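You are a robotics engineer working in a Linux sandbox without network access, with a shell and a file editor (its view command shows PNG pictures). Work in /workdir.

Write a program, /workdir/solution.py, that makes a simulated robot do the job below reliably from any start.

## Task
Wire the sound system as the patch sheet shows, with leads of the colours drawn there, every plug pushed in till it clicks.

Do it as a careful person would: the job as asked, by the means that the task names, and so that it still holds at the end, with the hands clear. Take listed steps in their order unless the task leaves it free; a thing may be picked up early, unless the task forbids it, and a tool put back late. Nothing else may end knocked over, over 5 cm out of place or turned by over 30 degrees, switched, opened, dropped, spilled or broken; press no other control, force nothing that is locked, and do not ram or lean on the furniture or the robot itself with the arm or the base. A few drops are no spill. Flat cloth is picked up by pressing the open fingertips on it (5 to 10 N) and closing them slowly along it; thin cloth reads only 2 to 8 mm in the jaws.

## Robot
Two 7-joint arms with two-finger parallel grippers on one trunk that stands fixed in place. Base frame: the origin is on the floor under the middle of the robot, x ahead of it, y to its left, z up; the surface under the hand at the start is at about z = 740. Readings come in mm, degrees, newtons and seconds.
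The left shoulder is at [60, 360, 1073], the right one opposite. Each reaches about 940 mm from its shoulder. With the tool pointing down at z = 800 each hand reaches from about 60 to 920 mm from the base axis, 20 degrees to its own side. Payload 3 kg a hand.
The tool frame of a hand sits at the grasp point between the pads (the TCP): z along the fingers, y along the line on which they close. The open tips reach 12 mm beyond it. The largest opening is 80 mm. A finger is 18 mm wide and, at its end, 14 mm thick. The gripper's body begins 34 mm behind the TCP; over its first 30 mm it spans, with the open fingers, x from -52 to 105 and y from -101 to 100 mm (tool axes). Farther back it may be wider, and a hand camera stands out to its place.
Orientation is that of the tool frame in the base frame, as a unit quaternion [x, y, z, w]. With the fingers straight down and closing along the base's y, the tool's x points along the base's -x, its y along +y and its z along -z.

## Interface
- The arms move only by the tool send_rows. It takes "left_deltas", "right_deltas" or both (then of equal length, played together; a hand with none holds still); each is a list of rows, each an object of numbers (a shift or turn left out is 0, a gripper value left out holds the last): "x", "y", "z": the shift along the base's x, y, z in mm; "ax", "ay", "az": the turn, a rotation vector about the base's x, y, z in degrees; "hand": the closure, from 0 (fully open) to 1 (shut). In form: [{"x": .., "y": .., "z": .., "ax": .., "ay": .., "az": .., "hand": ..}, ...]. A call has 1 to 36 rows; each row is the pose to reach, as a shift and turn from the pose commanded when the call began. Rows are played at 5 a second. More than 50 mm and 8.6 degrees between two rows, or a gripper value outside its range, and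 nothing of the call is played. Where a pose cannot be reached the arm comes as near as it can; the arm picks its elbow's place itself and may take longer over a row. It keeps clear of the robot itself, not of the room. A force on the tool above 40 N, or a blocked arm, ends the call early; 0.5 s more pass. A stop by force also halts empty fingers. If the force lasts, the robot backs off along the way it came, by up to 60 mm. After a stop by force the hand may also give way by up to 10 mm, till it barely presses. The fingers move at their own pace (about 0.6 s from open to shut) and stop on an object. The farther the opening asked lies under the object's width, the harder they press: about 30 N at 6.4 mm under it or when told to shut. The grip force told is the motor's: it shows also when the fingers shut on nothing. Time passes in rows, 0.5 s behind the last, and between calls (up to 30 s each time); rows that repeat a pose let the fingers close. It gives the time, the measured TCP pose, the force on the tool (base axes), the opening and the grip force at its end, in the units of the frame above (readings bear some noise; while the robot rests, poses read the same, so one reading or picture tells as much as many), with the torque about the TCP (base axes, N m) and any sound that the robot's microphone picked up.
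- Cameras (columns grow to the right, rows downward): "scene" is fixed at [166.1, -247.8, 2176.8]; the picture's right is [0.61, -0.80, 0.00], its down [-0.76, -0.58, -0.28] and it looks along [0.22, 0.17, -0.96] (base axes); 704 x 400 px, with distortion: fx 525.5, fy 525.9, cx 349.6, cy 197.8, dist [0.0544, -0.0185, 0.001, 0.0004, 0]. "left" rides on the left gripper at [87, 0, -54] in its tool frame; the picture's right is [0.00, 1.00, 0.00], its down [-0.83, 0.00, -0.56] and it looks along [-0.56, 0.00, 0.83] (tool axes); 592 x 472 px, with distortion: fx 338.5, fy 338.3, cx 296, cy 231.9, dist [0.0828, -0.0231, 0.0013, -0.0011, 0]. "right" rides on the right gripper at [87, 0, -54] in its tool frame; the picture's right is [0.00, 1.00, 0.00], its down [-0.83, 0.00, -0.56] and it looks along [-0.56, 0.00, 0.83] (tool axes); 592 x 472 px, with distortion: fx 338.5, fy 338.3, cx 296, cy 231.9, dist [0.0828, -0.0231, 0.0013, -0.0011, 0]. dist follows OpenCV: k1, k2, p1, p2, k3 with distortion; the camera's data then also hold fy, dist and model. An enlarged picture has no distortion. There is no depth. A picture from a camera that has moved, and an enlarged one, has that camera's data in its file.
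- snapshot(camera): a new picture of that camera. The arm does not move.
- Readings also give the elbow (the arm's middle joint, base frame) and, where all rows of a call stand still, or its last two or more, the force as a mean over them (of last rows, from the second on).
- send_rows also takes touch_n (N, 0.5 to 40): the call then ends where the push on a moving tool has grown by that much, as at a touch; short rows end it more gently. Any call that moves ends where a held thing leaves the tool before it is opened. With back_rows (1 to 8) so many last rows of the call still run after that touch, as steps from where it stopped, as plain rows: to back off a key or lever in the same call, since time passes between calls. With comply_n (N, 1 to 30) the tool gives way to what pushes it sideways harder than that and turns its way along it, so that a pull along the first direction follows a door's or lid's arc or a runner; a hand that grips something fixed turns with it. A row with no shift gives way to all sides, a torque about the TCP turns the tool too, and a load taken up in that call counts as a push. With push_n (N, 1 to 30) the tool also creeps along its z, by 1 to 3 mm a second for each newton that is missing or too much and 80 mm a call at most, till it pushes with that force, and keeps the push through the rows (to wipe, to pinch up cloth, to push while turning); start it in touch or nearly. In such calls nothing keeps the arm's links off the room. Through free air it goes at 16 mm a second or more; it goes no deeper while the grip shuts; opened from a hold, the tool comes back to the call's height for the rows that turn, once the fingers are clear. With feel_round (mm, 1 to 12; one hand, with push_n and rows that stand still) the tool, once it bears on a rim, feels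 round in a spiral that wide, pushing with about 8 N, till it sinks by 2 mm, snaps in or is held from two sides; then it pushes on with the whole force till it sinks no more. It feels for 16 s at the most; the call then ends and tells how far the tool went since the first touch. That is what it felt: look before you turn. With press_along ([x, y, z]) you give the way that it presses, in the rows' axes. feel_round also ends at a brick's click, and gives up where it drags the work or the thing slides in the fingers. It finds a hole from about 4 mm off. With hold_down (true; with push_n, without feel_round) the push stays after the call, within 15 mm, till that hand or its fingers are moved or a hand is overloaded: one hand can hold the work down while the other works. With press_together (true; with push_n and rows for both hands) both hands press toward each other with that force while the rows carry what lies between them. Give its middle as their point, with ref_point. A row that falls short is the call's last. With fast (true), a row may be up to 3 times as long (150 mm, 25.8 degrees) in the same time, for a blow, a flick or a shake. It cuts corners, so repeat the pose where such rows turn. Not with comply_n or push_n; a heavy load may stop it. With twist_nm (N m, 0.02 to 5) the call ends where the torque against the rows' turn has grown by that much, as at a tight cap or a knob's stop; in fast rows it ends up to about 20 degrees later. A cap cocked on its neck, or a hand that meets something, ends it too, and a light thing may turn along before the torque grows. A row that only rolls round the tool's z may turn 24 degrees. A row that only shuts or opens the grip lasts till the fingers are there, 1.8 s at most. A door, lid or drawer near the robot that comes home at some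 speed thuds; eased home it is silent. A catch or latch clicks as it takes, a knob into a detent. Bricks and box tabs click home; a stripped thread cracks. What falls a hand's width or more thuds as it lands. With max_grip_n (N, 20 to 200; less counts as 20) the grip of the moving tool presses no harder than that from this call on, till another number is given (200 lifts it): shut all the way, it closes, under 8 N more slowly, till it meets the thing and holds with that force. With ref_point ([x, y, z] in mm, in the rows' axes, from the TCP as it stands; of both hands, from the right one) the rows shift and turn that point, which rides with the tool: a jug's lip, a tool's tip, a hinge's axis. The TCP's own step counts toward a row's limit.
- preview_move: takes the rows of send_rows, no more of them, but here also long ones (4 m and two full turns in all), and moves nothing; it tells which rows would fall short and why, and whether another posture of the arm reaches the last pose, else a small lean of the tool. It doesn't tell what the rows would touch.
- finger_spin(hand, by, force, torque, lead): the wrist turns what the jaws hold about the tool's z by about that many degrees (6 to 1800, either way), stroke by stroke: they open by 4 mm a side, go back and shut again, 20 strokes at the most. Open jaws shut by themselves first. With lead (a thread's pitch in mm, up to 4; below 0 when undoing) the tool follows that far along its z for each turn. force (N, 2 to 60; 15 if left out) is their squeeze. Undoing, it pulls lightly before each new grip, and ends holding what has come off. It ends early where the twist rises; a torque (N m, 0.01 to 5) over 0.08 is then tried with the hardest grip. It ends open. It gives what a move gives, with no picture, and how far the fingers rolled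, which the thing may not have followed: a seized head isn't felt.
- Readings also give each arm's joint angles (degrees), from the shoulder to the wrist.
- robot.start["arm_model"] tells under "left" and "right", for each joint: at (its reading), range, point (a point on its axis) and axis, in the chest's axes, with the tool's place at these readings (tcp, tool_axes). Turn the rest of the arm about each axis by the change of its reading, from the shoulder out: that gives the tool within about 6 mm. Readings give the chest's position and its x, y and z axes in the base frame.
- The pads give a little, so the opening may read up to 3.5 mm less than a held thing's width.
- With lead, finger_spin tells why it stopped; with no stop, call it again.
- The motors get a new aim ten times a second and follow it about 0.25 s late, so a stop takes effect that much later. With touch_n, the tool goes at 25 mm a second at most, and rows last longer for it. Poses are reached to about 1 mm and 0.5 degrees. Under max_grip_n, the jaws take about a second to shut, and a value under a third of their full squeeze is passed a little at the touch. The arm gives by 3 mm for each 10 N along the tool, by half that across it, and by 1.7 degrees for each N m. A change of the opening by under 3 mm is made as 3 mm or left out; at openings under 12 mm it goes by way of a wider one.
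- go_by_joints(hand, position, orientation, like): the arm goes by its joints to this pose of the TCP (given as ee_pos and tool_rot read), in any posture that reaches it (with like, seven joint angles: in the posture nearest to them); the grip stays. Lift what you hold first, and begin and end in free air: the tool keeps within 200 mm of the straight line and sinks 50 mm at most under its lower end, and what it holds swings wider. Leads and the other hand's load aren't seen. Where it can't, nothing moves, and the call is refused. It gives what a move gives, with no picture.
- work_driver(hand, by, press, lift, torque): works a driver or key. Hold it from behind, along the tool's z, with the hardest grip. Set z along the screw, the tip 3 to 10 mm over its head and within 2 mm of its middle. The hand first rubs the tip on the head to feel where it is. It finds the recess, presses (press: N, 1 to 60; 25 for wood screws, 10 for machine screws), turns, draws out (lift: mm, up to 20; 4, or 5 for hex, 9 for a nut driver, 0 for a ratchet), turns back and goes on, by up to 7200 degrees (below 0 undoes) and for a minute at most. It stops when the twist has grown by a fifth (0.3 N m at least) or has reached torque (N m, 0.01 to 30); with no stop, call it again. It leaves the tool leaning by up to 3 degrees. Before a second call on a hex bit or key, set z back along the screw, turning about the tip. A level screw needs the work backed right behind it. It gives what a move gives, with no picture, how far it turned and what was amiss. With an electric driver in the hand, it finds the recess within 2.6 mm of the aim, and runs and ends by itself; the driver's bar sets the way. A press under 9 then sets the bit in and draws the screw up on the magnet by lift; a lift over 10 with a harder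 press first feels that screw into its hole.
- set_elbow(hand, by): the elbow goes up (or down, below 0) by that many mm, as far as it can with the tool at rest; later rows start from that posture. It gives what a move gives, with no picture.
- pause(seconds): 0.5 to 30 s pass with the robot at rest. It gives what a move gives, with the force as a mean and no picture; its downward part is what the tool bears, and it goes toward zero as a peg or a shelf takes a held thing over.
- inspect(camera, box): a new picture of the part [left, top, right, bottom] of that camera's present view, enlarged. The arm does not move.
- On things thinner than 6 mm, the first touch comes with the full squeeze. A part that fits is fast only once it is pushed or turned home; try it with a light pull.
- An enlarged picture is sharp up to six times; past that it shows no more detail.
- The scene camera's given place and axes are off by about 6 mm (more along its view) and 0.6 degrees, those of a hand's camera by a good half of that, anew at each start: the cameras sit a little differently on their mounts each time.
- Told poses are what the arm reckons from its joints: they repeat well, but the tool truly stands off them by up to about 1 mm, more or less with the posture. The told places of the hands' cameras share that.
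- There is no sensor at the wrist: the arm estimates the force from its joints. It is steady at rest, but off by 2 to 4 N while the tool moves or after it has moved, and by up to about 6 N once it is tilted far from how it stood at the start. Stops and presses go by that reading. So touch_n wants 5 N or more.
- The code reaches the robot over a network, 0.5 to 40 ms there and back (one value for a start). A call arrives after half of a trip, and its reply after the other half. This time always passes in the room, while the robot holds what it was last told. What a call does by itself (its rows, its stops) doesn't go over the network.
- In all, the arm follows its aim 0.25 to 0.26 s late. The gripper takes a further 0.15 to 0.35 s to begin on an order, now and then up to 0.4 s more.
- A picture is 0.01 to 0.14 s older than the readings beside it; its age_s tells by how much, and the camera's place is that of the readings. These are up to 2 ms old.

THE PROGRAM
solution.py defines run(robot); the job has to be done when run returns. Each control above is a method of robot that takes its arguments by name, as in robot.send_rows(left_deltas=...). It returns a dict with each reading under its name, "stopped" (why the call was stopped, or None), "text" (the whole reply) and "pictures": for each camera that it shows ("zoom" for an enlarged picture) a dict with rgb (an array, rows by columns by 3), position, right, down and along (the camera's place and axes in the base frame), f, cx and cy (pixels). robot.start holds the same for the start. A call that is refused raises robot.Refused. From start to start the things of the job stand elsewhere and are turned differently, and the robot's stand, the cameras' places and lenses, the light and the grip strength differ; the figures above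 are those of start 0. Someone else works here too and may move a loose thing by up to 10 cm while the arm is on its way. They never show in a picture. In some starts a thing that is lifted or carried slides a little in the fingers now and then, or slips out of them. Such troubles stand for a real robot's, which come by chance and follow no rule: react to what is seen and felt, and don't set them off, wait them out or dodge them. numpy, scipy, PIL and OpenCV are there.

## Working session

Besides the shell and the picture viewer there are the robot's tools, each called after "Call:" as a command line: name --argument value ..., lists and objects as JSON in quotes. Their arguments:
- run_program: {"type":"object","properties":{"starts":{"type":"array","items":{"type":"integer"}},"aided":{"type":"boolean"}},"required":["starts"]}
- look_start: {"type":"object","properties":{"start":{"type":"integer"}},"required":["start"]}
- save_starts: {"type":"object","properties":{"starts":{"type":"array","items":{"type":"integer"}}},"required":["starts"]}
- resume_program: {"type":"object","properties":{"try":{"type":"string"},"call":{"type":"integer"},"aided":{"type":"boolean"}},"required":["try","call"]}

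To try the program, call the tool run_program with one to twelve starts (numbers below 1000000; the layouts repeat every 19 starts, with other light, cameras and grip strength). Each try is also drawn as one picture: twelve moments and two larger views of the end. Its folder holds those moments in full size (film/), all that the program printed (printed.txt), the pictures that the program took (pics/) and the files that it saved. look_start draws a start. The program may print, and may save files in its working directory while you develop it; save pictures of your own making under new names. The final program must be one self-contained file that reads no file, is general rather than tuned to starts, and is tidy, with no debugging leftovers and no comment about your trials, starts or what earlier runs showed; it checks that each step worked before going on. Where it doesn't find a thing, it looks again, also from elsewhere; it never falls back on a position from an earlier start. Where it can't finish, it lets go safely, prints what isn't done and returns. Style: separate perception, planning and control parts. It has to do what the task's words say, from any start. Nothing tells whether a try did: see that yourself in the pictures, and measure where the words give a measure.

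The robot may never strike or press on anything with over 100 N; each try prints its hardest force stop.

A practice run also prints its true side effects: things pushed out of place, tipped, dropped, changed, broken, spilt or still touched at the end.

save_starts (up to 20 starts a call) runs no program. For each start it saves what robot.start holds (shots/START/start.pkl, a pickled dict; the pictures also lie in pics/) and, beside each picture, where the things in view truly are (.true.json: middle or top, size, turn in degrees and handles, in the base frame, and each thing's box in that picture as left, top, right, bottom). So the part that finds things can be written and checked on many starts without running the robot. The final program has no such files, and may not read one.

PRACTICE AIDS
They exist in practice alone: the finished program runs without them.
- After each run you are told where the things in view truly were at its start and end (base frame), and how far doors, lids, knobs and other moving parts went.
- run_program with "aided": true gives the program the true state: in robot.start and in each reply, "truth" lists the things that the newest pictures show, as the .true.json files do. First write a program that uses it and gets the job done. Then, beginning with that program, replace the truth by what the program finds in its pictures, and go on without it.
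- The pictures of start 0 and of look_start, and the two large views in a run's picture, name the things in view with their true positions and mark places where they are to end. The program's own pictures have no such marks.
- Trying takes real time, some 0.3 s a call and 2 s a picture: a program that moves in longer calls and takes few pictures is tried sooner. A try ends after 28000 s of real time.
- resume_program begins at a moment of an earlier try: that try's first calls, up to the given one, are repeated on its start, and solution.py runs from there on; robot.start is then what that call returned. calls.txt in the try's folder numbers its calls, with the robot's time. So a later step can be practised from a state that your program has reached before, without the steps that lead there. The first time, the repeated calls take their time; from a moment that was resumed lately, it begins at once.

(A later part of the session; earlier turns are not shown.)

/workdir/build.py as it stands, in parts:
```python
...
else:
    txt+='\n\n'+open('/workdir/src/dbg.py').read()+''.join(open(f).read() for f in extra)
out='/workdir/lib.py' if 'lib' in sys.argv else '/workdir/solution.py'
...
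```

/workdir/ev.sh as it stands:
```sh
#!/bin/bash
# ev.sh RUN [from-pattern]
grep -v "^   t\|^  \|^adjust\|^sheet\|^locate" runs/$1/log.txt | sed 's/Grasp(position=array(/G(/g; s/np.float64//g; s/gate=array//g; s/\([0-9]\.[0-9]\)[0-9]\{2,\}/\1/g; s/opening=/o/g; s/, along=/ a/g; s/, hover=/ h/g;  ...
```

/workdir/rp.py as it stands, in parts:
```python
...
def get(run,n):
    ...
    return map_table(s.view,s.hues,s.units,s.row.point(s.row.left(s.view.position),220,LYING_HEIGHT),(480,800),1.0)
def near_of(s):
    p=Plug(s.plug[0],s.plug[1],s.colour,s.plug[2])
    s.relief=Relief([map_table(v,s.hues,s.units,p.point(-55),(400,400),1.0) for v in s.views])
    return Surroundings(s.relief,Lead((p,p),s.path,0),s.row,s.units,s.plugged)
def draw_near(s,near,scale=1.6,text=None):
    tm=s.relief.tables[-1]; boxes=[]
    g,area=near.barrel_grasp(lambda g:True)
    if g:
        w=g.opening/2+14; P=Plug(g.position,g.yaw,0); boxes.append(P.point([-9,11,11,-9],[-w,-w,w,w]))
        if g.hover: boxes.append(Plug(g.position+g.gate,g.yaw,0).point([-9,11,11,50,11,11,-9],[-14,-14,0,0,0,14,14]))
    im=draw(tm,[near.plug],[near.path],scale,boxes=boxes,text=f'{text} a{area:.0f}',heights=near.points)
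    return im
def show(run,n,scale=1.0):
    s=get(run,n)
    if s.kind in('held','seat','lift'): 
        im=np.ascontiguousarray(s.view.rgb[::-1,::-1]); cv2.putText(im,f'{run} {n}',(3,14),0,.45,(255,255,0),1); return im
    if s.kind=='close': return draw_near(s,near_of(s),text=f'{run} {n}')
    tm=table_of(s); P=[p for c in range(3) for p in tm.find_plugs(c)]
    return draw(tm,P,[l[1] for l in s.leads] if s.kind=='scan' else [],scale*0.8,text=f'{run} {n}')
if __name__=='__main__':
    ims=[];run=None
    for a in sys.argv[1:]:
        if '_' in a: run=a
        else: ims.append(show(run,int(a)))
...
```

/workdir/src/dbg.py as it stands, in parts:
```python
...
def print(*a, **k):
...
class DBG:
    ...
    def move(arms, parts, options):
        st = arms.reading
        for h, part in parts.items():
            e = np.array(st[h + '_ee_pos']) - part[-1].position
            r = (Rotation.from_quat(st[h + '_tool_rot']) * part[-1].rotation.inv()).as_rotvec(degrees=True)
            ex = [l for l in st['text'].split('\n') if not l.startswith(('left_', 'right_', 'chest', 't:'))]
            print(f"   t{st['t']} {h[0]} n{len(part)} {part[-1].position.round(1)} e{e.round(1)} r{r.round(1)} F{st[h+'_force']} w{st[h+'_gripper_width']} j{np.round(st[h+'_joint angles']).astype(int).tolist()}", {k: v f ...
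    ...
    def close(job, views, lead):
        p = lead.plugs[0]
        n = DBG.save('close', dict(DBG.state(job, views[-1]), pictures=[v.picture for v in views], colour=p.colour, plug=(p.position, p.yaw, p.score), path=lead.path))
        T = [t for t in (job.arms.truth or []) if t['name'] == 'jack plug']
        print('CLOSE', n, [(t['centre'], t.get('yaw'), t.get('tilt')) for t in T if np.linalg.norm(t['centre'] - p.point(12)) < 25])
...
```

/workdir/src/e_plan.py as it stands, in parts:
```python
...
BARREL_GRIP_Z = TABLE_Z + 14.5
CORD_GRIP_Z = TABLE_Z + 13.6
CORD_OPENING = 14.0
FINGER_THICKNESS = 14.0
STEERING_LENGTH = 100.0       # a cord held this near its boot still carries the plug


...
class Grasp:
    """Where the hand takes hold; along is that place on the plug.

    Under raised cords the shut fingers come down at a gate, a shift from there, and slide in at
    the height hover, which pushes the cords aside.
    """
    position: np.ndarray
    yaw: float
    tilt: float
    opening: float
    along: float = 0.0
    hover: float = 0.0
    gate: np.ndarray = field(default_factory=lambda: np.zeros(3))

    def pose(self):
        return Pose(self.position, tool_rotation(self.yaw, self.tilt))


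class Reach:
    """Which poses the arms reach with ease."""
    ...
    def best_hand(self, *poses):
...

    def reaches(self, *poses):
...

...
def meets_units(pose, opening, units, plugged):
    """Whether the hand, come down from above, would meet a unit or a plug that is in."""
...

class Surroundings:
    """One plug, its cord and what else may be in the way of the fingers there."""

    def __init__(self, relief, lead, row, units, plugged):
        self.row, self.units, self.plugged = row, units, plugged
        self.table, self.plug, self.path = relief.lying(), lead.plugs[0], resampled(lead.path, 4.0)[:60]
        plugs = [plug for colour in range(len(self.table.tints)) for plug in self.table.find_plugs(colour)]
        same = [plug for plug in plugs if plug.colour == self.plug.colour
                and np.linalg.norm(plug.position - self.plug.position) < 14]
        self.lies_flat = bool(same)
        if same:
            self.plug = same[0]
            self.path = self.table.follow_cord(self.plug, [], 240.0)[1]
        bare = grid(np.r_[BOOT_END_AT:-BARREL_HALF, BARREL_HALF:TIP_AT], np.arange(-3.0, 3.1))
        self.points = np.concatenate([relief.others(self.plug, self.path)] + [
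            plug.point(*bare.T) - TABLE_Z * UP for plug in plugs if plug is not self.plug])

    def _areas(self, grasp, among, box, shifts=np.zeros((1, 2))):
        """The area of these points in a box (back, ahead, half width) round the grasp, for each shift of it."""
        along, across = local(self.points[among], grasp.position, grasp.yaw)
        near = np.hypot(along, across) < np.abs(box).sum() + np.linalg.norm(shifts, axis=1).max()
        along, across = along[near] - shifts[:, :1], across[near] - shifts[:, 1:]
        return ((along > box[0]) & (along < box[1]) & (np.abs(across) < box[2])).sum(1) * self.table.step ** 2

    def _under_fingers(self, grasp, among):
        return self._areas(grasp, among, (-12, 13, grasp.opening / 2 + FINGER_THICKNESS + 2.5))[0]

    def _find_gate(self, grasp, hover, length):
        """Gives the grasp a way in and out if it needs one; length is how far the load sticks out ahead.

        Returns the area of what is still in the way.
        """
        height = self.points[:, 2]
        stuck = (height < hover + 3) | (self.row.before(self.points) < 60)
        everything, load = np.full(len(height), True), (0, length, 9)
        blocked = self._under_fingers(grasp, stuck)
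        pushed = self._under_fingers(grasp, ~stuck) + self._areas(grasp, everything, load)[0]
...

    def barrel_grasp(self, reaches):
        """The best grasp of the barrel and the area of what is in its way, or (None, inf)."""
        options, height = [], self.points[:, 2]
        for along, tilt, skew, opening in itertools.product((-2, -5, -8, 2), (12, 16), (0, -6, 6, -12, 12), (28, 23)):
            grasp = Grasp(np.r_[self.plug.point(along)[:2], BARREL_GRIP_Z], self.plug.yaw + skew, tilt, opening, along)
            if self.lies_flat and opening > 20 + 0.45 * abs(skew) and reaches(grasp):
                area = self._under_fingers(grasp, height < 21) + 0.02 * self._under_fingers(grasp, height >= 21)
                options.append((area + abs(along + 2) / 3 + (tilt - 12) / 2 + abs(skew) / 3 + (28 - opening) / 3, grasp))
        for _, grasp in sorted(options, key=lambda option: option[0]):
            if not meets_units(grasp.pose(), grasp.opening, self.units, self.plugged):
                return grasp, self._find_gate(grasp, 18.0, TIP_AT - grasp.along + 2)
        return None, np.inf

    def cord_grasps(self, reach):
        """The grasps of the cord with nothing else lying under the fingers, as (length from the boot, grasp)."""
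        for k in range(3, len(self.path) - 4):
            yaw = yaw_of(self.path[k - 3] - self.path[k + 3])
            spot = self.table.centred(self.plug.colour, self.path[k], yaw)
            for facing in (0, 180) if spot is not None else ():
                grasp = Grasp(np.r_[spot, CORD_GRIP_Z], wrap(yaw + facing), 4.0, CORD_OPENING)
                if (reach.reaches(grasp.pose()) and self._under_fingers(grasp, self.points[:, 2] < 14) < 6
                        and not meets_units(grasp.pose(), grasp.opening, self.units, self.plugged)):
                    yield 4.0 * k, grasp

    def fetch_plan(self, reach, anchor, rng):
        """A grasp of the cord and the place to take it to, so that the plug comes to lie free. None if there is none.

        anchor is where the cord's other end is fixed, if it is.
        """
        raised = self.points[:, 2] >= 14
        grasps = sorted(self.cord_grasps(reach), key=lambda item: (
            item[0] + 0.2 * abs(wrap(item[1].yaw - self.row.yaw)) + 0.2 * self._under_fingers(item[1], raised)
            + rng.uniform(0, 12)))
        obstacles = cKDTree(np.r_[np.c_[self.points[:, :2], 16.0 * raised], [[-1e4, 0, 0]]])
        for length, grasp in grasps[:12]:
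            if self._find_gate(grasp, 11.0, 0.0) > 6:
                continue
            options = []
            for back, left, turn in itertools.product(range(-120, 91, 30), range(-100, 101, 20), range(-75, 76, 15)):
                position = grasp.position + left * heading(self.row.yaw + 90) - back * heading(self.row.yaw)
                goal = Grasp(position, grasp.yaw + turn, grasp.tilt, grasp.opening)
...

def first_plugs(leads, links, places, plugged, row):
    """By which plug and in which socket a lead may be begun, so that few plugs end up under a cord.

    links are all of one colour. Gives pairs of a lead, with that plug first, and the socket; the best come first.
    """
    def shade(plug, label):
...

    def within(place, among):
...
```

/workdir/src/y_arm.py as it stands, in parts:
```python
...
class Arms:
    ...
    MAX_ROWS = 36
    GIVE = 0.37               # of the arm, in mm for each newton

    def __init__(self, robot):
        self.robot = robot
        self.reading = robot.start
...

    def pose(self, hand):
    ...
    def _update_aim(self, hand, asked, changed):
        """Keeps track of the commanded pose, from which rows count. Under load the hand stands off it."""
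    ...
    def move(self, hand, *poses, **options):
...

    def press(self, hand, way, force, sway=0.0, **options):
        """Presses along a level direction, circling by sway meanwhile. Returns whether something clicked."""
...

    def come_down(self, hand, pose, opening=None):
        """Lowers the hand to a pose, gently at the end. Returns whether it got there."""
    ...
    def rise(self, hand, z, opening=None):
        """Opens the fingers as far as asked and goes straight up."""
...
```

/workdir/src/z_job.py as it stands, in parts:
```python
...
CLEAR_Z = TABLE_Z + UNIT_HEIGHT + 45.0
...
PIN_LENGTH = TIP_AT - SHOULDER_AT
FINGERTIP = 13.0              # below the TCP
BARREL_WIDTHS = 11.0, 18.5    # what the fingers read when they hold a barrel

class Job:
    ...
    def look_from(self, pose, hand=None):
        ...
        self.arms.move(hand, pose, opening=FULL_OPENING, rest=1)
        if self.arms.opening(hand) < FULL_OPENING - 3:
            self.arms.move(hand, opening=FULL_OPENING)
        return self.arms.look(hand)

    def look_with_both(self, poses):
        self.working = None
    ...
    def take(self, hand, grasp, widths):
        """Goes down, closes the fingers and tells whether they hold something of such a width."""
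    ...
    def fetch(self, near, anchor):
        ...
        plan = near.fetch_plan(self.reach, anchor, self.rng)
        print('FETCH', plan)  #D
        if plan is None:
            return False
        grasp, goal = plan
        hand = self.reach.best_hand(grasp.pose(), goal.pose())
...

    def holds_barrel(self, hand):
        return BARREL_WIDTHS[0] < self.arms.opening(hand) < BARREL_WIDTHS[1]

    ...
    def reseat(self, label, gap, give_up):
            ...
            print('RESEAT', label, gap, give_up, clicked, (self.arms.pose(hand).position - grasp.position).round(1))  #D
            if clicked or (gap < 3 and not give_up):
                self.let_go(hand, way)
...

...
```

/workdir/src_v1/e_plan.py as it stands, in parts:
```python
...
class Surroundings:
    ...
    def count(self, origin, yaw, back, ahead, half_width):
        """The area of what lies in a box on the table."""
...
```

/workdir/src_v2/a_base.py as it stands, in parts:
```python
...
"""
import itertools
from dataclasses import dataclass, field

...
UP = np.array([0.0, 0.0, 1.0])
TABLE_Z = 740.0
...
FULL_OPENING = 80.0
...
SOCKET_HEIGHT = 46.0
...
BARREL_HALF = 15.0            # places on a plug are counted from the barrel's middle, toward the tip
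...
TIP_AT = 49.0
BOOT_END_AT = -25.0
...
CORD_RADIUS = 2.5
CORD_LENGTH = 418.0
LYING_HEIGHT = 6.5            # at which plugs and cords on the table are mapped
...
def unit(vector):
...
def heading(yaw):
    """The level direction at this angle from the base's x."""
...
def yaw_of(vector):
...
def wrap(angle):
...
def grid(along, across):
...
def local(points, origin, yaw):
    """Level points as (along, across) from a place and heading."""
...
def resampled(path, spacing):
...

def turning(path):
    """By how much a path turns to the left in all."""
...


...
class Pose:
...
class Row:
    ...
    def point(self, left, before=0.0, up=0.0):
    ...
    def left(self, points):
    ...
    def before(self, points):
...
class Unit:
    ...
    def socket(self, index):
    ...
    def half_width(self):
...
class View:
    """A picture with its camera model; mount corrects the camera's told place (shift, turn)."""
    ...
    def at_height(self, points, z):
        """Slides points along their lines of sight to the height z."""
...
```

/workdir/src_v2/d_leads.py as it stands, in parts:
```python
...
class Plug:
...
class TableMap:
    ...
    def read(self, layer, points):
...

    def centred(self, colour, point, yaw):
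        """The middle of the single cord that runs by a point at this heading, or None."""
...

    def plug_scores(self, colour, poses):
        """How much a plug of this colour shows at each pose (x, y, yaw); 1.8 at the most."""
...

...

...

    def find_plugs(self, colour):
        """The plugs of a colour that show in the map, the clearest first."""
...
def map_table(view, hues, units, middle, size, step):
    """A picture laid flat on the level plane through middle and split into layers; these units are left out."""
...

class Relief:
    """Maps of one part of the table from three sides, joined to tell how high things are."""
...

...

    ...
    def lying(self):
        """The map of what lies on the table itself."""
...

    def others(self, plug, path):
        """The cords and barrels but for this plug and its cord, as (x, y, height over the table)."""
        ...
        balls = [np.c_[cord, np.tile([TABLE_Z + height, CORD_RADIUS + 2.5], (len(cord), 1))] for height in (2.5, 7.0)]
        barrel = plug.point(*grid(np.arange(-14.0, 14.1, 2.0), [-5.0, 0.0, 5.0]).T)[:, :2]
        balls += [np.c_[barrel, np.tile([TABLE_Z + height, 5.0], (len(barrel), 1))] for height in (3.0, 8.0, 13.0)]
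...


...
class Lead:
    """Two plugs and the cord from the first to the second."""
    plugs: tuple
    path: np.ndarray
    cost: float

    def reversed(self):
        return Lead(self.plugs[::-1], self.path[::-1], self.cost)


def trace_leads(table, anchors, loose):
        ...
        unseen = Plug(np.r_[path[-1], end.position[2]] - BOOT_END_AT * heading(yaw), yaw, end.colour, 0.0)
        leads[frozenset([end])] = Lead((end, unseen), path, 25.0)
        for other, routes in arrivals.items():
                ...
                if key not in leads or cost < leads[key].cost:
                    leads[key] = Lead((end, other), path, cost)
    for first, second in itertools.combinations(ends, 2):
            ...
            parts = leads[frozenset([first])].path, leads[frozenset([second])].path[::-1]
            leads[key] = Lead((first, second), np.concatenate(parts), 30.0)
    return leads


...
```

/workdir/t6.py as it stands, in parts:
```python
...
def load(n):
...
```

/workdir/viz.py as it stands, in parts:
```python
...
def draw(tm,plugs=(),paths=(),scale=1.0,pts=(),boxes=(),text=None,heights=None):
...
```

```bash
cd /workdir && python3 - <<'E'
def sub(f,a,b):
    s=open(f).read(); assert s.count(a)==1,(f,a,s.count(a)); open(f,'w').write(s.replace(a,b))
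def between(f,a,b,new):
    s=open(f).read(); i=s.index(a); j=s.index(b,i); open(f,'w').write(s[:i]+new+s[j:])
f='src/d_leads.py'
between(f,'    def centred(','    def plug_scores','')
between(f,'    def others(self, plug, path):','        barrel = plug.point','''    def course(self, lead):
        """The lead's cord in space, as (x, y, height over the table) every 4 mm, and where all three maps show it."""
        path = resampled(lead.path, 4.0)
        normals = np.gradient(path, axis=0)[:, ::-1] * [-0.25, 0.25]
        flat = path[:, None] + np.arange(-4.0, 4.1)[:, None] * normals[:, None]
        flat = np.insert(flat, 2, TABLE_Z + LYING_HEIGHT, axis=2)
        points = np.stack([lead.view.at_height(flat, TABLE_Z + height) for height in np.arange(2.0, 60.0, 1.5)], 2)
        misfit = 0.003 * (points[..., 2] - TABLE_Z)
        for table in self.tables:
            own = table.tints[lead.plugs[0].colour]
            price = 1 - cv2.GaussianBlur(own + 0.5 * (table.coloured - own) + 0.5 * ~table.seen, (0, 0), 1.5 / table.step)
            misfit += table.read(price.astype(np.float32), table.view.at_height(points, table.corner[2]))
        steps = grid(np.arange(-1, 2), np.arange(-2, 3))
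        totals = [misfit[0]]
        for layer in misfit[1:]:
            padded = np.pad(totals[-1], 2, constant_values=np.inf)
            totals.append(layer + np.min([np.roll(padded, step, (0, 1)) + 0.08 * step @ step for step in steps], 0)[2:-2, 2:-2])
        cells = [np.array(np.unravel_index(np.argmin(totals[-1]), totals[-1].shape))]
        for total in totals[-2::-1]:
            near = np.clip(cells[-1] + steps, 0, np.array(total.shape) - 1)
            cells.append(near[np.argmin(total[tuple(near.T)] + 0.08 * (steps ** 2).sum(1))])
        index = (np.arange(len(path)), *np.array(cells[::-1]).T)
        return ndimage.uniform_filter1d(points[index], 3, axis=0, mode="nearest") - TABLE_Z * UP, misfit[index] < 0.9

    def others(self, plug, cord):
        """The cords and barrels but for this plug and its cord, as (x, y, height over the table)."""
        balls = [np.insert(resampled(cord, 2.0) + TABLE_Z * UP, 3, CORD_RADIUS + 3.0, axis=1)]
''')
sub(f,'''    """Two plugs and the cord from the first to the second."""
    plugs: tuple
    path: np.ndarray
    cost: float

    def reversed(self):
        return Lead(self.plugs[::-1], self.path[::-1], self.cost)''','''    """Two plugs and the cord from the first to the second, as they show in the map of a view."""
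    plugs: tuple
    path: np.ndarray
    cost: float
    view: View

    def reversed(self):
        return Lead(self.plugs[::-1], self.path[::-1], self.cost, self.view)''')
sub(f,"Lead((end, unseen), path, 25.0)","Lead((end, unseen), path, 25.0, table.view)")
sub(f,"Lead((end, other), path, cost)","Lead((end, other), path, cost, table.view)")
sub(f,"np.concatenate(parts), 30.0)","np.concatenate(parts), 30.0, table.view)")

f='src/e_plan.py'
sub(f,'''FINGER_THICKNESS = 14.0
STEERING_LENGTH = 100.0       # a cord held this near its boot still carries the plug
''','''FINGER_THICKNESS = 14.0
FINGERTIP = 13.0              # below the TCP
''')
sub(f,"along is that place on the plug.","along is that place on the plug, or on the cord behind it.")
between(f,'class Surroundings:','    def _under_fingers','''class Surroundings:
    """One plug, its cord and what else may be in the way of the fingers there."""

    def __init__(self, relief, lead, row, units, plugged):
        self.row, self.units, self.plugged = row, units, plugged
        table, self.plug = relief.lying(), lead.plugs[0]
        plugs = [plug for colour in range(len(table.tints)) for plug in table.find_plugs(colour)]
        same = [plug for plug in plugs if plug.colour == self.plug.colour
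                and np.linalg.norm(plug.position - self.plug.position) < 14]
        self.lies_flat, self.plug = bool(same), (same + [self.plug])[0]
        self.cord, self.plain = relief.course(lead)
        bare = grid(np.r_[BOOT_END_AT:-BARREL_HALF, BARREL_HALF:TIP_AT], np.arange(-3.0, 3.1))
        others = np.concatenate([relief.others(self.plug, self.cord)] + [
            plug.point(*bare.T) - TABLE_Z * UP for plug in plugs if plug is not self.plug])
        line = resampled(self.cord, 1.0)
        own = line[:, None] + np.arange(-2.0, 2.1)[:, None] * np.cross(np.gradient(line, axis=0), UP)[:, None]
        self.points = np.r_[others, own.reshape(-1, 3)]         # one for each square mm
        self.along = np.r_[np.full(len(others), -np.inf), BOOT_END_AT - np.arange(len(line)).repeat(5)]

    def _areas(self, grasp, among, box, shifts=np.zeros((1, 2))):
        """The area of these points in a box (back, ahead, half width) round the grasp, for each shift of it."""
        tips = grasp.position[2] - TABLE_Z - FINGERTIP
        among = among & (np.abs(self.along - grasp.along) > 80) & (self.points[:, 2] > tips - 5.5)
        along, across = local(self.points[among], grasp.position, grasp.yaw)
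        near = np.hypot(along, across) < np.abs(box).sum() + np.linalg.norm(shifts, axis=1).max()
        along, across = along[near] - shifts[:, :1], across[near] - shifts[:, 1:]
        return ((along > box[0]) & (along < box[1]) & (np.abs(across) < box[2])).sum(1)

''')
between(f,'    def barrel_grasp','def first_plugs','''    def barrel_grasp(self, reaches):
        """The best grasp of the barrel and the area of what is in its way, or (None, inf).

        The fingers may stand askew, since they turn the plug into line as they close.
        """
        options, height = [], self.points[:, 2]
        for along, tilt, skew, opening in itertools.product((-2, -5, -8, 2), (12, 16), range(-28, 29, 7), (35, 28, 23)):
            grasp = Grasp(np.r_[self.plug.point(along)[:2], BARREL_GRIP_Z], self.plug.yaw + skew, tilt, opening, along)
            fits = opening > 20 + 0.42 * abs(skew) and (abs(skew) < 15 or abs(along) < 3)
            if self.lies_flat and fits and reaches(grasp):
                area = self._under_fingers(grasp, height < 21) + 0.02 * self._under_fingers(grasp, height >= 21)
                options.append((area + (abs(along + 2) + abs(skew) + abs(28 - opening)) / 3 + (tilt - 12) / 2, grasp))
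        for _, grasp in sorted(options, key=lambda option: option[0]):
            if not meets_units(grasp.pose(), grasp.opening, self.units, self.plugged):
                return grasp, self._find_gate(grasp, 18.0, TIP_AT - grasp.along + 2)
        return None, np.inf

    def cord_grasps(self, reach):
        """The grasps of the cord, on the table or over it, with nothing else at its height under the fingers."""
        for k in range(3, min(len(self.cord) - 4, 75), 2):
            spot, tangent = self.cord[k], unit(self.cord[k - 3] - self.cord[k + 3])
            position = np.r_[spot[:2], max(CORD_GRIP_Z, TABLE_Z + spot[2] + 3.0 + 8.0 * (spot[2] < 9))]
            for turn in (0, 180, -25, 25, 155, 205) if self.plain[k - 2:k + 3].all() and abs(tangent[2]) < 0.55 else ():
                grasp = Grasp(position, wrap(yaw_of(tangent) + turn), 4.0, CORD_OPENING + 8 * bool(turn % 180),
                              BOOT_END_AT - 4.0 * k)
                if (reach.reaches(grasp.pose()) and self._under_fingers(grasp, self.points[:, 2] < spot[2] + 11.5) < 6
                        and not meets_units(grasp.pose(), grasp.opening, self.units, self.plugged)):
                    yield grasp
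                    break

    def _lift(self, grasp):
        """How high the fingertips may take the cord: over the other cords, unless one of them lies across it."""
        line = np.r_[self.plug.point(np.arange(TIP_AT, BOOT_END_AT, -4.0)) - TABLE_Z * UP + 6 * UP, self.cord]
        line = line[np.abs(TIP_AT - 4.0 * np.arange(len(line)) - grasp.along) < 110]
        others = self.points[np.abs(self.along - grasp.along) > 160]
        gaps, nearest = cKDTree(line[:, :2]).query(others[:, :2])
        covered = np.sum((gaps < 4) & (others[:, 2] > line[nearest, 2] + 3)) > 10
        return grasp.position[2] - TABLE_Z - FINGERTIP + 9.0 if covered else SOCKET_HEIGHT + 4.0

    def _fetch_costs(self, grasp, goals, lift):
        """For each goal, how badly the plug and its cord would lie and how much the fingers would sweep along."""
        def room(places, among):
            return cKDTree(np.r_[self.points[among, :2], [[-1e4, 0]]]).query(places)[0]

        row, boot, start, length = self.row, self.cord[0, :2], grasp.position[:2], BOOT_END_AT - grasp.along
        far = np.linalg.norm(goals - boot, axis=1, keepdims=True)
        towed = (goals - boot) * np.maximum(1 - (np.linalg.norm(start - boot) + length) / 2 / far, 0)
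        stiff = np.clip(1.4 - length / 100, 0, 1)
        boots = boot + stiff * (goals - start) + (1 - stiff) * towed
        pointing = (boots - goals) / np.linalg.norm(boots - goals + 1e-6, axis=1, keepdims=True)
        lead = boots + np.array([74, 50, 30, 15, -30, -60])[:, None, None] * pointing
        staying = self.along < 110 - CORD_LENGTH
        crowding = np.maximum(0, [24, 28, 44, 44, 28, 24] - room(lead, staying).T) @ [0.7, 1, 1, 1, 0.4, 0.3]
        swept = np.maximum(0, 24 - room(np.linspace(start, goals, 9)[2:], staying & (self.points[:, 2] > lift - 4))).sum(0)
        skew = np.degrees(np.arccos(np.clip(pointing @ heading(row.yaw)[:2], -1, 1)))
        sides = [row.left(box.middle) + side * (box.half_width() + 110) for box in self.units for side in (-1, 1)]
        astray = sum(np.abs(row.left(places) - np.clip(row.left(places), min(sides), max(sides))) for places in (lead[0], goals))
        return (crowding + 1.5 * swept + np.maximum(0, 28 - room(goals, staying)) + 0.4 * np.maximum(0, skew - 40)
                + np.maximum(0, np.abs(row.before(lead[2]) - 180) - 50) + 3.0 * np.maximum(0, row.before(goals) - 320)
                + 2.0 * astray + 0.05 * np.linalg.norm(goals - start, axis=1) + 0.1 * length)

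    def fetch_plan(self, reach, anchor, rng):
        """A grasp of the cord, the pose to take it to so that the plug comes to lie free, and the fingertips' height.

        anchor is where the cord's other end is fixed, if it is. Gives None if there is no such grasp.
        """
        shifts = grid(np.arange(-180.0, 61.0, 20.0), np.arange(-180.0, 181.0, 20.0))
        shifts = shifts[np.linalg.norm(shifts, axis=1) > 35] @ [heading(self.row.yaw)[:2], heading(self.row.yaw + 90)[:2]]
        options = []
        for grasp in self.cord_grasps(reach):
            lift, goals = self._lift(grasp), grasp.position[:2] + shifts
            costs = (self._fetch_costs(grasp, goals, lift) + rng.uniform(0, 3, len(goals)) + rng.uniform(0, 10)
                     + 0.1 * self._under_fingers(grasp, self.points[:, 2] > 0) + grasp.opening)
            if anchor is not None:
                costs[np.linalg.norm(goals - anchor[:2], axis=1) > CORD_LENGTH + grasp.along - 20] = np.inf
            options += [(costs[k], grasp, goals[k], lift) for k in np.argsort(costs)[:4] if np.isfinite(costs[k])]
        for cost, grasp, goal, lift in sorted(options, key=lambda option: option[0]):
            goal = Pose(np.r_[goal, CORD_GRIP_Z + 3], grasp.pose().rotation)
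            if (reach.reaches(grasp.pose(), goal) and not meets_units(goal, grasp.opening + 4, self.units, self.plugged)
                    and self._find_gate(grasp, grasp.position[2] - TABLE_Z - 2.5, 0.0) < 6):
                self.cost = cost  #D
                return grasp, goal, lift
        return None


''')
f='src/z_job.py'
sub(f,'''FINGERTIP = 13.0              # below the TCP
''','')
between(f,'        grasp, goal = plan','    def holds_barrel','''        grasp, goal, lift = plan
        hand = self.reach.best_hand(grasp.pose(), goal)
        if self.take(hand, grasp, (1.5, 7.5)):
            way = [Pose(np.r_[pose.position[:2], TABLE_Z + lift + FINGERTIP], pose.rotation) for pose in (grasp.pose(), goal)]
            if self.arms.move(hand, *way, stride=5.0, touch_n=12.0):
                self.arms.come_down(hand, goal)
            self.arms.rise(hand, CLEAR_Z, grasp.opening + 4)
        return True

''')
sub(f,'''        if self.arms.opening(hand) < FULL_OPENING - 3:
            self.arms.move(hand, opening=FULL_OPENING)
''','''        if self.arms.opening(hand) < FULL_OPENING - 3:
            self.arms.move(hand, opening=FULL_OPENING)
        if pose.position[2] > TABLE_Z + 220:
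            self.arms.unwind(hand)
''')
sub(f,"            if clicked or (gap < 3 and not give_up):","            if clicked or (gap < 6 and not give_up):")
sub(f,"        print('FETCH', plan)  #D","        print('FETCH', plan and (plan[0], 'to', plan[1].position.round(), 'lift', round(plan[2]), 'cost', round(near.cost)))  #D")
f='src/y_arm.py'
sub(f,'''    GIVE = 0.37               # of the arm, in mm for each newton
''','''    GIVE = 0.37               # of the arm, in mm for each newton
    EASY_POSTURE = [10.0, 0.0, 0.0, 130.0, 0.0, 70.0, 15.0]
''')
sub(f,'''    def press(self''','''    def unwind(self, hand):
        """Turns the first and third joints back once they have drifted apart. The hand must be in free air."""
        angles, aim = self.reading[hand + "_joint angles"], self.aim[hand]
        if abs(angles[0] - angles[2]) > 60:
            with contextlib.suppress(self.robot.Refused):
                self.reading = self.robot.go_by_joints(hand=hand, position=aim.position.tolist(),
                                                       orientation=aim.rotation.as_quat().tolist(), like=self.EASY_POSTURE)
                self._update_aim(hand, aim, False)
            print('UNWIND', hand, angles, self.reading[hand + "_joint angles"], self.reading["t"], (self.pose(hand).position - aim.position).round(1))  #D

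    def press(self''')
sub('src/a_base.py','import itertools\n','import contextlib\nimport itertools\n')
sub('src/dbg.py',"path=lead.path))","path=lead.path, eye=(lead.view.picture, lead.view.position)))")
sub('src/dbg.py',"if not l.startswith(('left_', 'right_', 'chest', 't:'))]","if not l.startswith(('left_', 'right_', 'chest', 't:')) and 'joints allow' not in l]")
f='rp.py'
between(f,'def near_of','def show','''def near_of(s):
    p=Plug(s.plug[0],s.plug[1],s.colour,s.plug[2])
    if hasattr(s,'eye'): v=View(s.eye[0]); v.position=s.eye[1]
    else: v=get(None,[g for g in sorted(glob.glob(s.f.rsplit('/',1)[0]+'/d*_scan.pkl')) if g<s.f][-1]).view
    s.relief=Relief([map_table(w,s.hues,s.units,p.point(-55),(400,400),1.0) for w in s.views])
    return Surroundings(s.relief,Lead((p,p),s.path,0,v),s.row,s.units,s.plugged)
def draw_near(s,near,scale=1.3,text=None):
    tm=s.relief.tables[-1]; boxes=[]; paths=[near.cord[:,:2]]
    reach=Reach(pickle.load(open(f"/workdir/shots/{int(s.f.split('start')[1].split('/')[0])%19}/start.pkl",'rb')))
    g,area=near.barrel_grasp(lambda g:reach.reaches(g.pose()))
    text=f'{text} a{area:.0f}'
    if area>8:
        mine=[k for k,c in s.plugged.items() if c==s.colour]
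        anchor=s.units[mine[-1][0]].socket(mine[-1][1])-70*heading(s.row.yaw) if len(mine)%2 else None
        plan=near.fetch_plan(reach,anchor,np.random.default_rng(0))
        g=plan and plan[0]
        if plan: paths.append(np.array([g.position[:2],plan[1].position[:2]])); text+=f' L{-25-g.along:.0f} z{g.position[2]-740:.0f} lift{plan[2]:.0f} c{near.cost:.0f}'
    if g:
        w=g.opening/2+14; P=Plug(g.position,g.yaw,0); boxes.append(P.point([-9,11,11,-9],[-w,-w,w,w]))
        if g.hover: boxes.append(Plug(g.position+g.gate,g.yaw,0).point([-9,11,11,50,11,11,-9],[-14,-14,0,0,0,14,14]))
    pts=np.r_[near.points[near.along==-np.inf],near.cord[near.plain]]
    return draw(tm,[near.plug],paths,scale,boxes=boxes,text=text,heights=pts)
''')
sub(f,"scale*0.8,text","scale*0.65,text")
E
cat viz.py; python3 build.py lib && time python3 rp.py 011_start14 36 43 011_start4 49 51 010_start14 46 011_start3 17 ; ./ev.sh 010_start14 | grep -A2 "^CLOSE" | tail -12
```

```text
from lib import *
from PIL import Image
def draw(tm,plugs=(),paths=(),scale=1.0,pts=(),boxes=(),text=None,heights=None):
    im=np.clip(tm.image*200,0,255).astype(np.uint8); im[~tm.seen]//=2
    k=scale*tm.step
    im=cv2.resize(im,None,fx=k,fy=k,interpolation=cv2.INTER_CUBIC)
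    im=np.ascontiguousarray(im[::-1,::-1]); H,W=im.shape[:2]
    def px(p):
        c=(tm.cells(p)+.5)*k-.5; return np.round(np.stack([W-1-c[...,1],H-1-c[...,0]],-1)).astype(np.int32)
    if heights is not None and len(heights):
        o=heights[np.argsort(heights[:,2])]; q=px(o); ok=(q[:,0]>=0)&(q[:,0]<W)&(q[:,1]>=0)&(q[:,1]<H)
        pal=np.array([(0,0,0),(0,0,255),(0,255,255),(255,140,0),(255,0,0)],np.uint8)
        im[q[ok,1],q[ok,0]]=pal[np.digitize(o[ok,2],[6,14,21,32])]
    for p in plugs:
        cv2.polylines(im,[px(p.point([-15,15,15,49,15,15,-15],[-8,-8,0,0,0,8,8]))],True,(255,0,0),1)
        cv2.putText(im,f'{p.score:.2f}',tuple(int(v) for v in px(p.point(55))),0,.35,(0,0,0),1)
    cols=[(255,0,0),(0,0,0),(0,255,255),(255,0,255),(0,0,255),(255,255,255)]
    for i,p in enumerate(paths): cv2.polylines(im,[px(p)],False,cols[i%6],1)
    for p in pts: 
        q=px(p); q=q[(q[:,0]>=0)&(q[:,0]<W)&(q[:,1]>=0)&(q[:,1]<H)]; im[q[:,1],q[:,0]]=(255,0,0)
    for b in boxes: cv2.polylines(im,[px(b)],True,(0,0,255),1)
    if text: cv2.putText(im,text,(3,14),0,.45,(255,255,0),1)
    return im
def sheet_of(ims,cols,out='/workdir/v/m.png'):
    h=max(i.shape[0] for i in ims); w=max(i.shape[1] for i in ims)
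    W=np.zeros((h*((len(ims)+cols-1)//cols),w*cols,3),np.uint8)
    for j,i in enumerate(ims): W[h*(j//cols):h*(j//cols)+i.shape[0],w*(j%cols):w*(j%cols)+i.shape[1]]=i
    Image.fromarray(W).save(out)
--
CLOSE 71 []
GRASP inf False [0. 0. 0.] 0 0.0 None
FETCH None
--
CLOSE 79 []
GRASP inf False [0. 0. 0.] 0 0.0 None
FETCH None
--
CLOSE 85 []
GRASP inf False [0. 0. 0.] 0 0.0 None
FETCH None
real	0m10.863s
user	0m11.848s
sys	0m1.256s
```

```bash
cd /workdir && ls runs/010_start14 | grep close | tail -8 | tr '\n' ' '; python3 rp.py 011_start14 36 43 011_start4 49 51 010_start14 71 011_start3 17
```

```text
d034_close.pkl d044_close.pkl d050_close.pkl d059_close.pkl d065_close.pkl d071_close.pkl d079_close.pkl d085_close.pkl 
```

View /workdir/v/m.png

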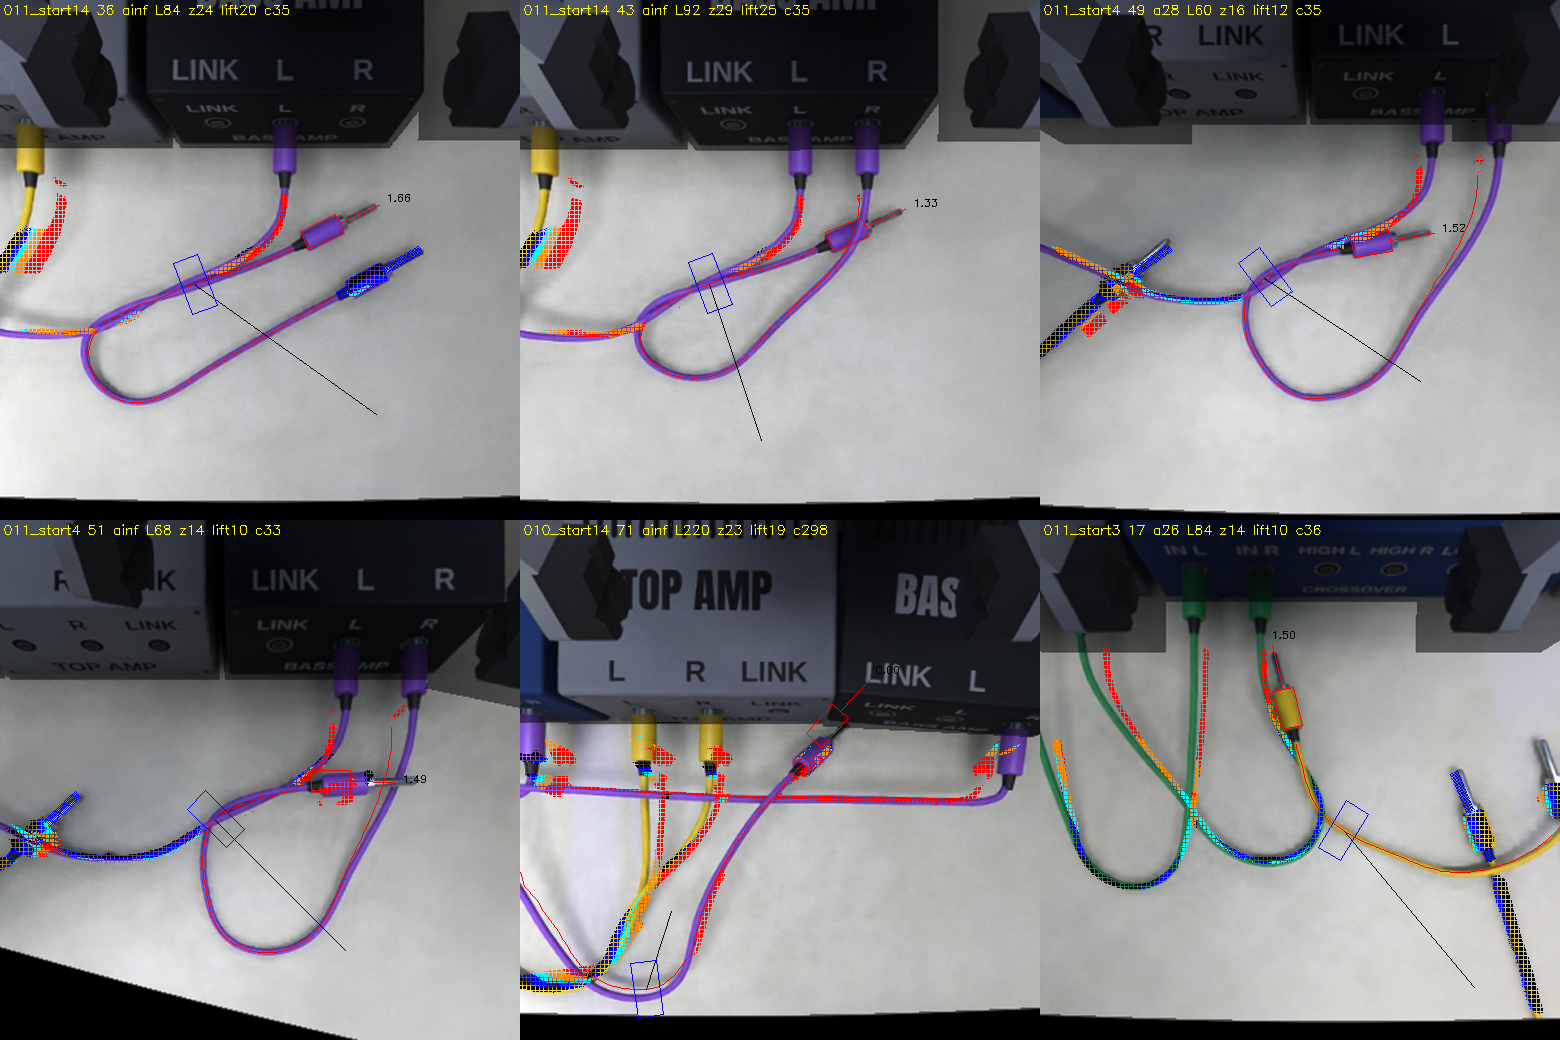

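```bash
cd /workdir && cat > t8.py <<'E'
from rp import *
for run,n in (('011_start14',36),('011_start4',49),('010_start14',71),('011_start3',17),('011_start3',2),('011_start6',2)):
    s=get(run,n); near=near_of(s); c=near.cord+TABLE_Z*UP
    W=[]
    for t in s.relief.tables:
        p=t.view.at_height(c,t.corner[2])[:,:2]; g=np.gradient(p,axis=0); g/=np.linalg.norm(g,axis=1,keepdims=True)
        prof=t.read(t.tints[s.colour],p[:,None]+np.arange(-10.,10.1)[:,None]*(g[:,::-1]*[-1,1])[:,None])
        W.append(prof.sum(1))
    print(run,n); print(' h',near.cord[::4,2].round().astype(int)); print(' p',near.plain[::4].astype(int))
    for w in W: print(' w',w[::4].round().astype(int))
E
python3 t8.py
```

```text
011_start14 36
 h [16 16 17 17 17 21 22 22 22 22 18 16 12  8  5  4  2  2  2  2  2  2  2  2  2  4  5]
 p [0 1 1 1 1 1 1 1 1 1 1 1 1 1 1 1 1 1 1 1 1 1 1 1 1 1 1]
 w [ 6  6  6  6 10 11  7  9 14 13 10  7  6  6  6  5  5  5  5  5  5  5  5  5  5  5  5]
 w [ 6  5  6 10 12 10  8  7 11 12  9  5  5  2  1  5  5  5  5  5  5  5  5  5  5  5  5]
 w [ 5  5  8 12 11 10  8  6  9 11 10 11  5  5  5  5  5  5  5  4  5  5  5  5  5  5  5]
011_start4 49
 h [11 11 10  6  5  2  2  2  2  2  2  2  4  5  5  6  8 12 16 18 23 26 30 34 37 40 42 44]
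 p [1 1 1 1 1 1 1 1 1 1 1 1 1 1 1 1 1 1 1 1 1 1 1 1 1 1 1 1]
 w [13  9  9 13 11 13  5  5  5  5  5  5  5  5  5  5  5  5  5  5  5  5  5  5  5  5  6  6]
 w [12  8  6 10 11 11  5  5  5  5  5  5  5  5  5  6  6  5  5  5  5  5  5  6  6  6  7  8]
 w [11  9  5 10 11  9  5  5  5  5  5  5  5  5  5  5  5  5  5  5  5  5  5  5  5  5  6  6]
010_start14 71
 h [ 2  2  4  6 10 12 12 12 16 18 18 18 20 20 20 18 16 16 16 18 18 18 18 16 10  5  5  5  5  5]
 p [0 0 0 0 0 0 0 0 0 0 0 0 0 1 1 1 1 1 1 1 1 1 1 1 1 1 1 1 1 1]
 w [6 8 4 0 0 0 0 0 0 0 0 3 6 6 5 5 6 6 6 6 6 4 0 0 0 0 0 0 0 0]
 w [ 7 10  7  6  5  4  4  4  4  4  6  6  0  0  0  0  0  0  0  0  0  0  0  0  0  0  0  0  0  0]
 w [16 12  6  8  5  5  5  5  5  5  5  5  5  5  5  5  5  6  6  6  6  6  4  0  0  0  0  0  0  0]
011_start3 17
 h [14 12  8  5  2  2  2  2  2  4  5  6 11 12 14 14 14 10  4  2  2  2  2  2  2  2  2  2]
 p [1 1 1 1 0 1 1 1 1 1 1 1 1 1 1 1 1 1 1 1 1 1 1 1 1 1 1 1]
 w [7 6 5 4 5 5 5 5 5 5 5 5 5 5 4 0 0 5 0 0 0 0 0 0 0 0 0 0]
 w [5 6 7 7 0 5 5 5 5 5 5 5 7 5 6 5 0 0 0 0 0 0 0 0 0 0 0 0]
 w [5 5 5 5 0 5 4 4 5 5 5 6 6 6 5 5 5 3 0 0 0 0 0 0 0 0 0 0]
011_start3 2
 h [5 5 5 4 2 2 2 2 2 2 2 4 4 6 6 6 6 6 5 4 3 2 2 2 4 5 6]
 p [0 1 1 1 0 0 1 1 1 1 1 1 1 1 1 1 1 1 1 1 1 1 1 1 1 1 1]
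 w [5 4 4 4 0 4 4 4 4 4 4 4 4 4 5 5 4 5 5 5 5 4 5 4 5 4 5]
 w [5 5 5 5 5 0 4 5 4 5 5 5 5 5 5 5 4 5 4 4 4 4 4 4 5 5 5]
 w [4 4 4 4 3 1 4 4 4 4 4 4 5 5 6 6 4 4 4 4 4 4 4 4 4 4 4]
011_start6 2
 h [6 6 4 4 2 2 2 2 2 2 2 2 2 2 4 4 4 2 2 2 2 2 2 4 4 6 6]
 p [1 1 1 1 1 1 1 1 1 1 1 1 1 0 1 1 1 1 0 0 1 1 1 1 1 1 1]
 w [5 4 4 4 4 5 4 4 4 5 4 4 4 0 4 4 4 4 4 0 4 4 4 4 4 4 5]
 w [5 5 5 4 4 4 4 4 4 4 4 4 4 5 5 5 5 5 0 5 5 4 4 5 5 5 5]
 w [4 4 4 4 4 4 4 4 4 4 4 4 4 2 5 5 4 4 3 3 4 4 4 4 4 4 4]
```

```bash
cd /workdir && cat > ed.py <<'E'
def sub(f,a,b):
    f='/workdir/'+f; s=open(f).read(); assert s.count(a)==1,(f,a,s.count(a)); open(f,'w').write(s.replace(a,b))
def between(f,a,b,new):
    f='/workdir/'+f; s=open(f).read(); assert s.count(a)==1,(a,s.count(a)); i=s.index(a); j=s.index(b,i) if b else len(s); open(f,'w').write(s[:i]+new+s[j:])
E
python3 - <<'E'
from ed import *
f='src/d_leads.py'
sub(f,'''    def plug_scores''','''    def widths(self, colour, cord):
        """How wide that colour shows across each point of a cord in space."""
        path = self.view.at_height(cord, self.corner[2])[:, :2]
        return self.read(self.tints[colour], beside(path, np.arange(-10.0, 10.1))).sum(1)

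    def plug_scores''')
between(f,'    def course(self, lead):','        points = np.stack([lead.view','''    def course(self, lead):
        """The lead's cord in space, as (x, y, height over the table) every 4 mm, and where it shows alone."""
        colour = lead.plugs[0].colour
        flat = np.insert(beside(resampled(lead.path, 4.0), np.arange(-4.0, 4.1)), 2, TABLE_Z + LYING_HEIGHT, axis=2)
''')
sub(f,"np.arange(2.0, 60.0, 1.5)","np.arange(2.0, 90.0, 1.5)")
sub(f,"own = table.tints[lead.plugs[0].colour]","own = table.tints[colour]")
between(f,'        steps = grid(np.arange(-1, 2)','    def others(','''        cord = ndimage.uniform_filter1d(points[cheapest_way(misfit)], 3, axis=0, mode="nearest")
        widths = np.sort([table.widths(colour, cord) for table in self.tables], 0)
        return cord - TABLE_Z * UP, (widths[1] > 3.0) & (widths[2] < 6.8)

''')
sub(f,'''class Relief:''','''def cheapest_way(costs):
    """The index of the cheapest smooth way through a stack of layers of costs, one cell in each."""
    steps = grid(np.arange(-1, 2), np.arange(-2, 3))
    tolls, totals = 0.08 * (steps ** 2).sum(1), [costs[0]]
    for layer in costs[1:]:
        padded = np.pad(totals[-1], 2, constant_values=np.inf)
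        totals.append(layer + np.min([np.roll(padded, step, (0, 1)) + toll for step, toll in zip(steps, tolls)], 0)[2:-2, 2:-2])
    cells = [np.array(np.unravel_index(np.argmin(totals[-1]), totals[-1].shape))]
    for total in totals[-2::-1]:
        near = np.clip(cells[-1] + steps, 0, np.array(total.shape) - 1)
        cells.append(near[np.argmin(total[tuple(near.T)] + tolls)])
    return np.arange(len(costs)), *np.array(cells[::-1]).T


class Relief:''')
sub('src/a_base.py','''def turning(path):''','''def beside(path, offsets):
    """For each point of a path, the points that lie so far to its left."""
    normals = np.gradient(path, axis=0)
    normals[:, :2], normals[:, 2:] = normals[:, 1::-1] * [-1, 1], 0
    return path[:, None] + offsets[:, None] * (normals / np.linalg.norm(normals + 1e-9, axis=1, keepdims=True))[:, None]


def turning(path):''')
between('src/e_plan.py','        line = resampled(self.cord, 1.0)','    def _areas','''        own = beside(resampled(self.cord, 1.0), np.arange(-2.0, 2.1))
        self.points = np.r_[others, own.reshape(-1, 3)]         # one for each square mm
        self.along = np.r_[np.full(len(others), -np.inf), BOOT_END_AT - np.arange(len(own)).repeat(5)]

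''')
E
python3 build.py lib && python3 t8.py | grep -v "^ w" | head -9; python3 rp.py 011_start14 36 43 011_start4 49 51 010_start14 71 011_start3 17
```

```text
011_start14 36
 h [16 16 17 17 17 21 22 22 22 22 18 16 12  8  5  4  2  2  2  2  2  2  2  2  2  4  5]
 p [1 1 0 0 0 0 0 0 0 0 0 0 1 1 1 1 1 1 1 1 1 1 1 1 1 1 1]
011_start4 49
 h [11 11 10  6  5  2  2  2  2  2  2  2  4  5  5  6  8 12 16 18 23 26 30 34 37 40 42 44]
 p [0 0 0 0 0 0 1 1 1 1 1 1 1 1 1 1 1 1 1 1 1 1 1 1 1 1 1 0]
010_start14 71
 h [70 72 74 70 66 76 86 88 88 86 82 86 89 89 89 89 88 82 76 70 64 58 52 46 40 35 35 35 35 35]
 p [0 0 0 0 0 0 0 0 0 0 0 0 0 0 0 0 0 0 0 0 0 0 0 0 0 0 0 0 0 0]
```

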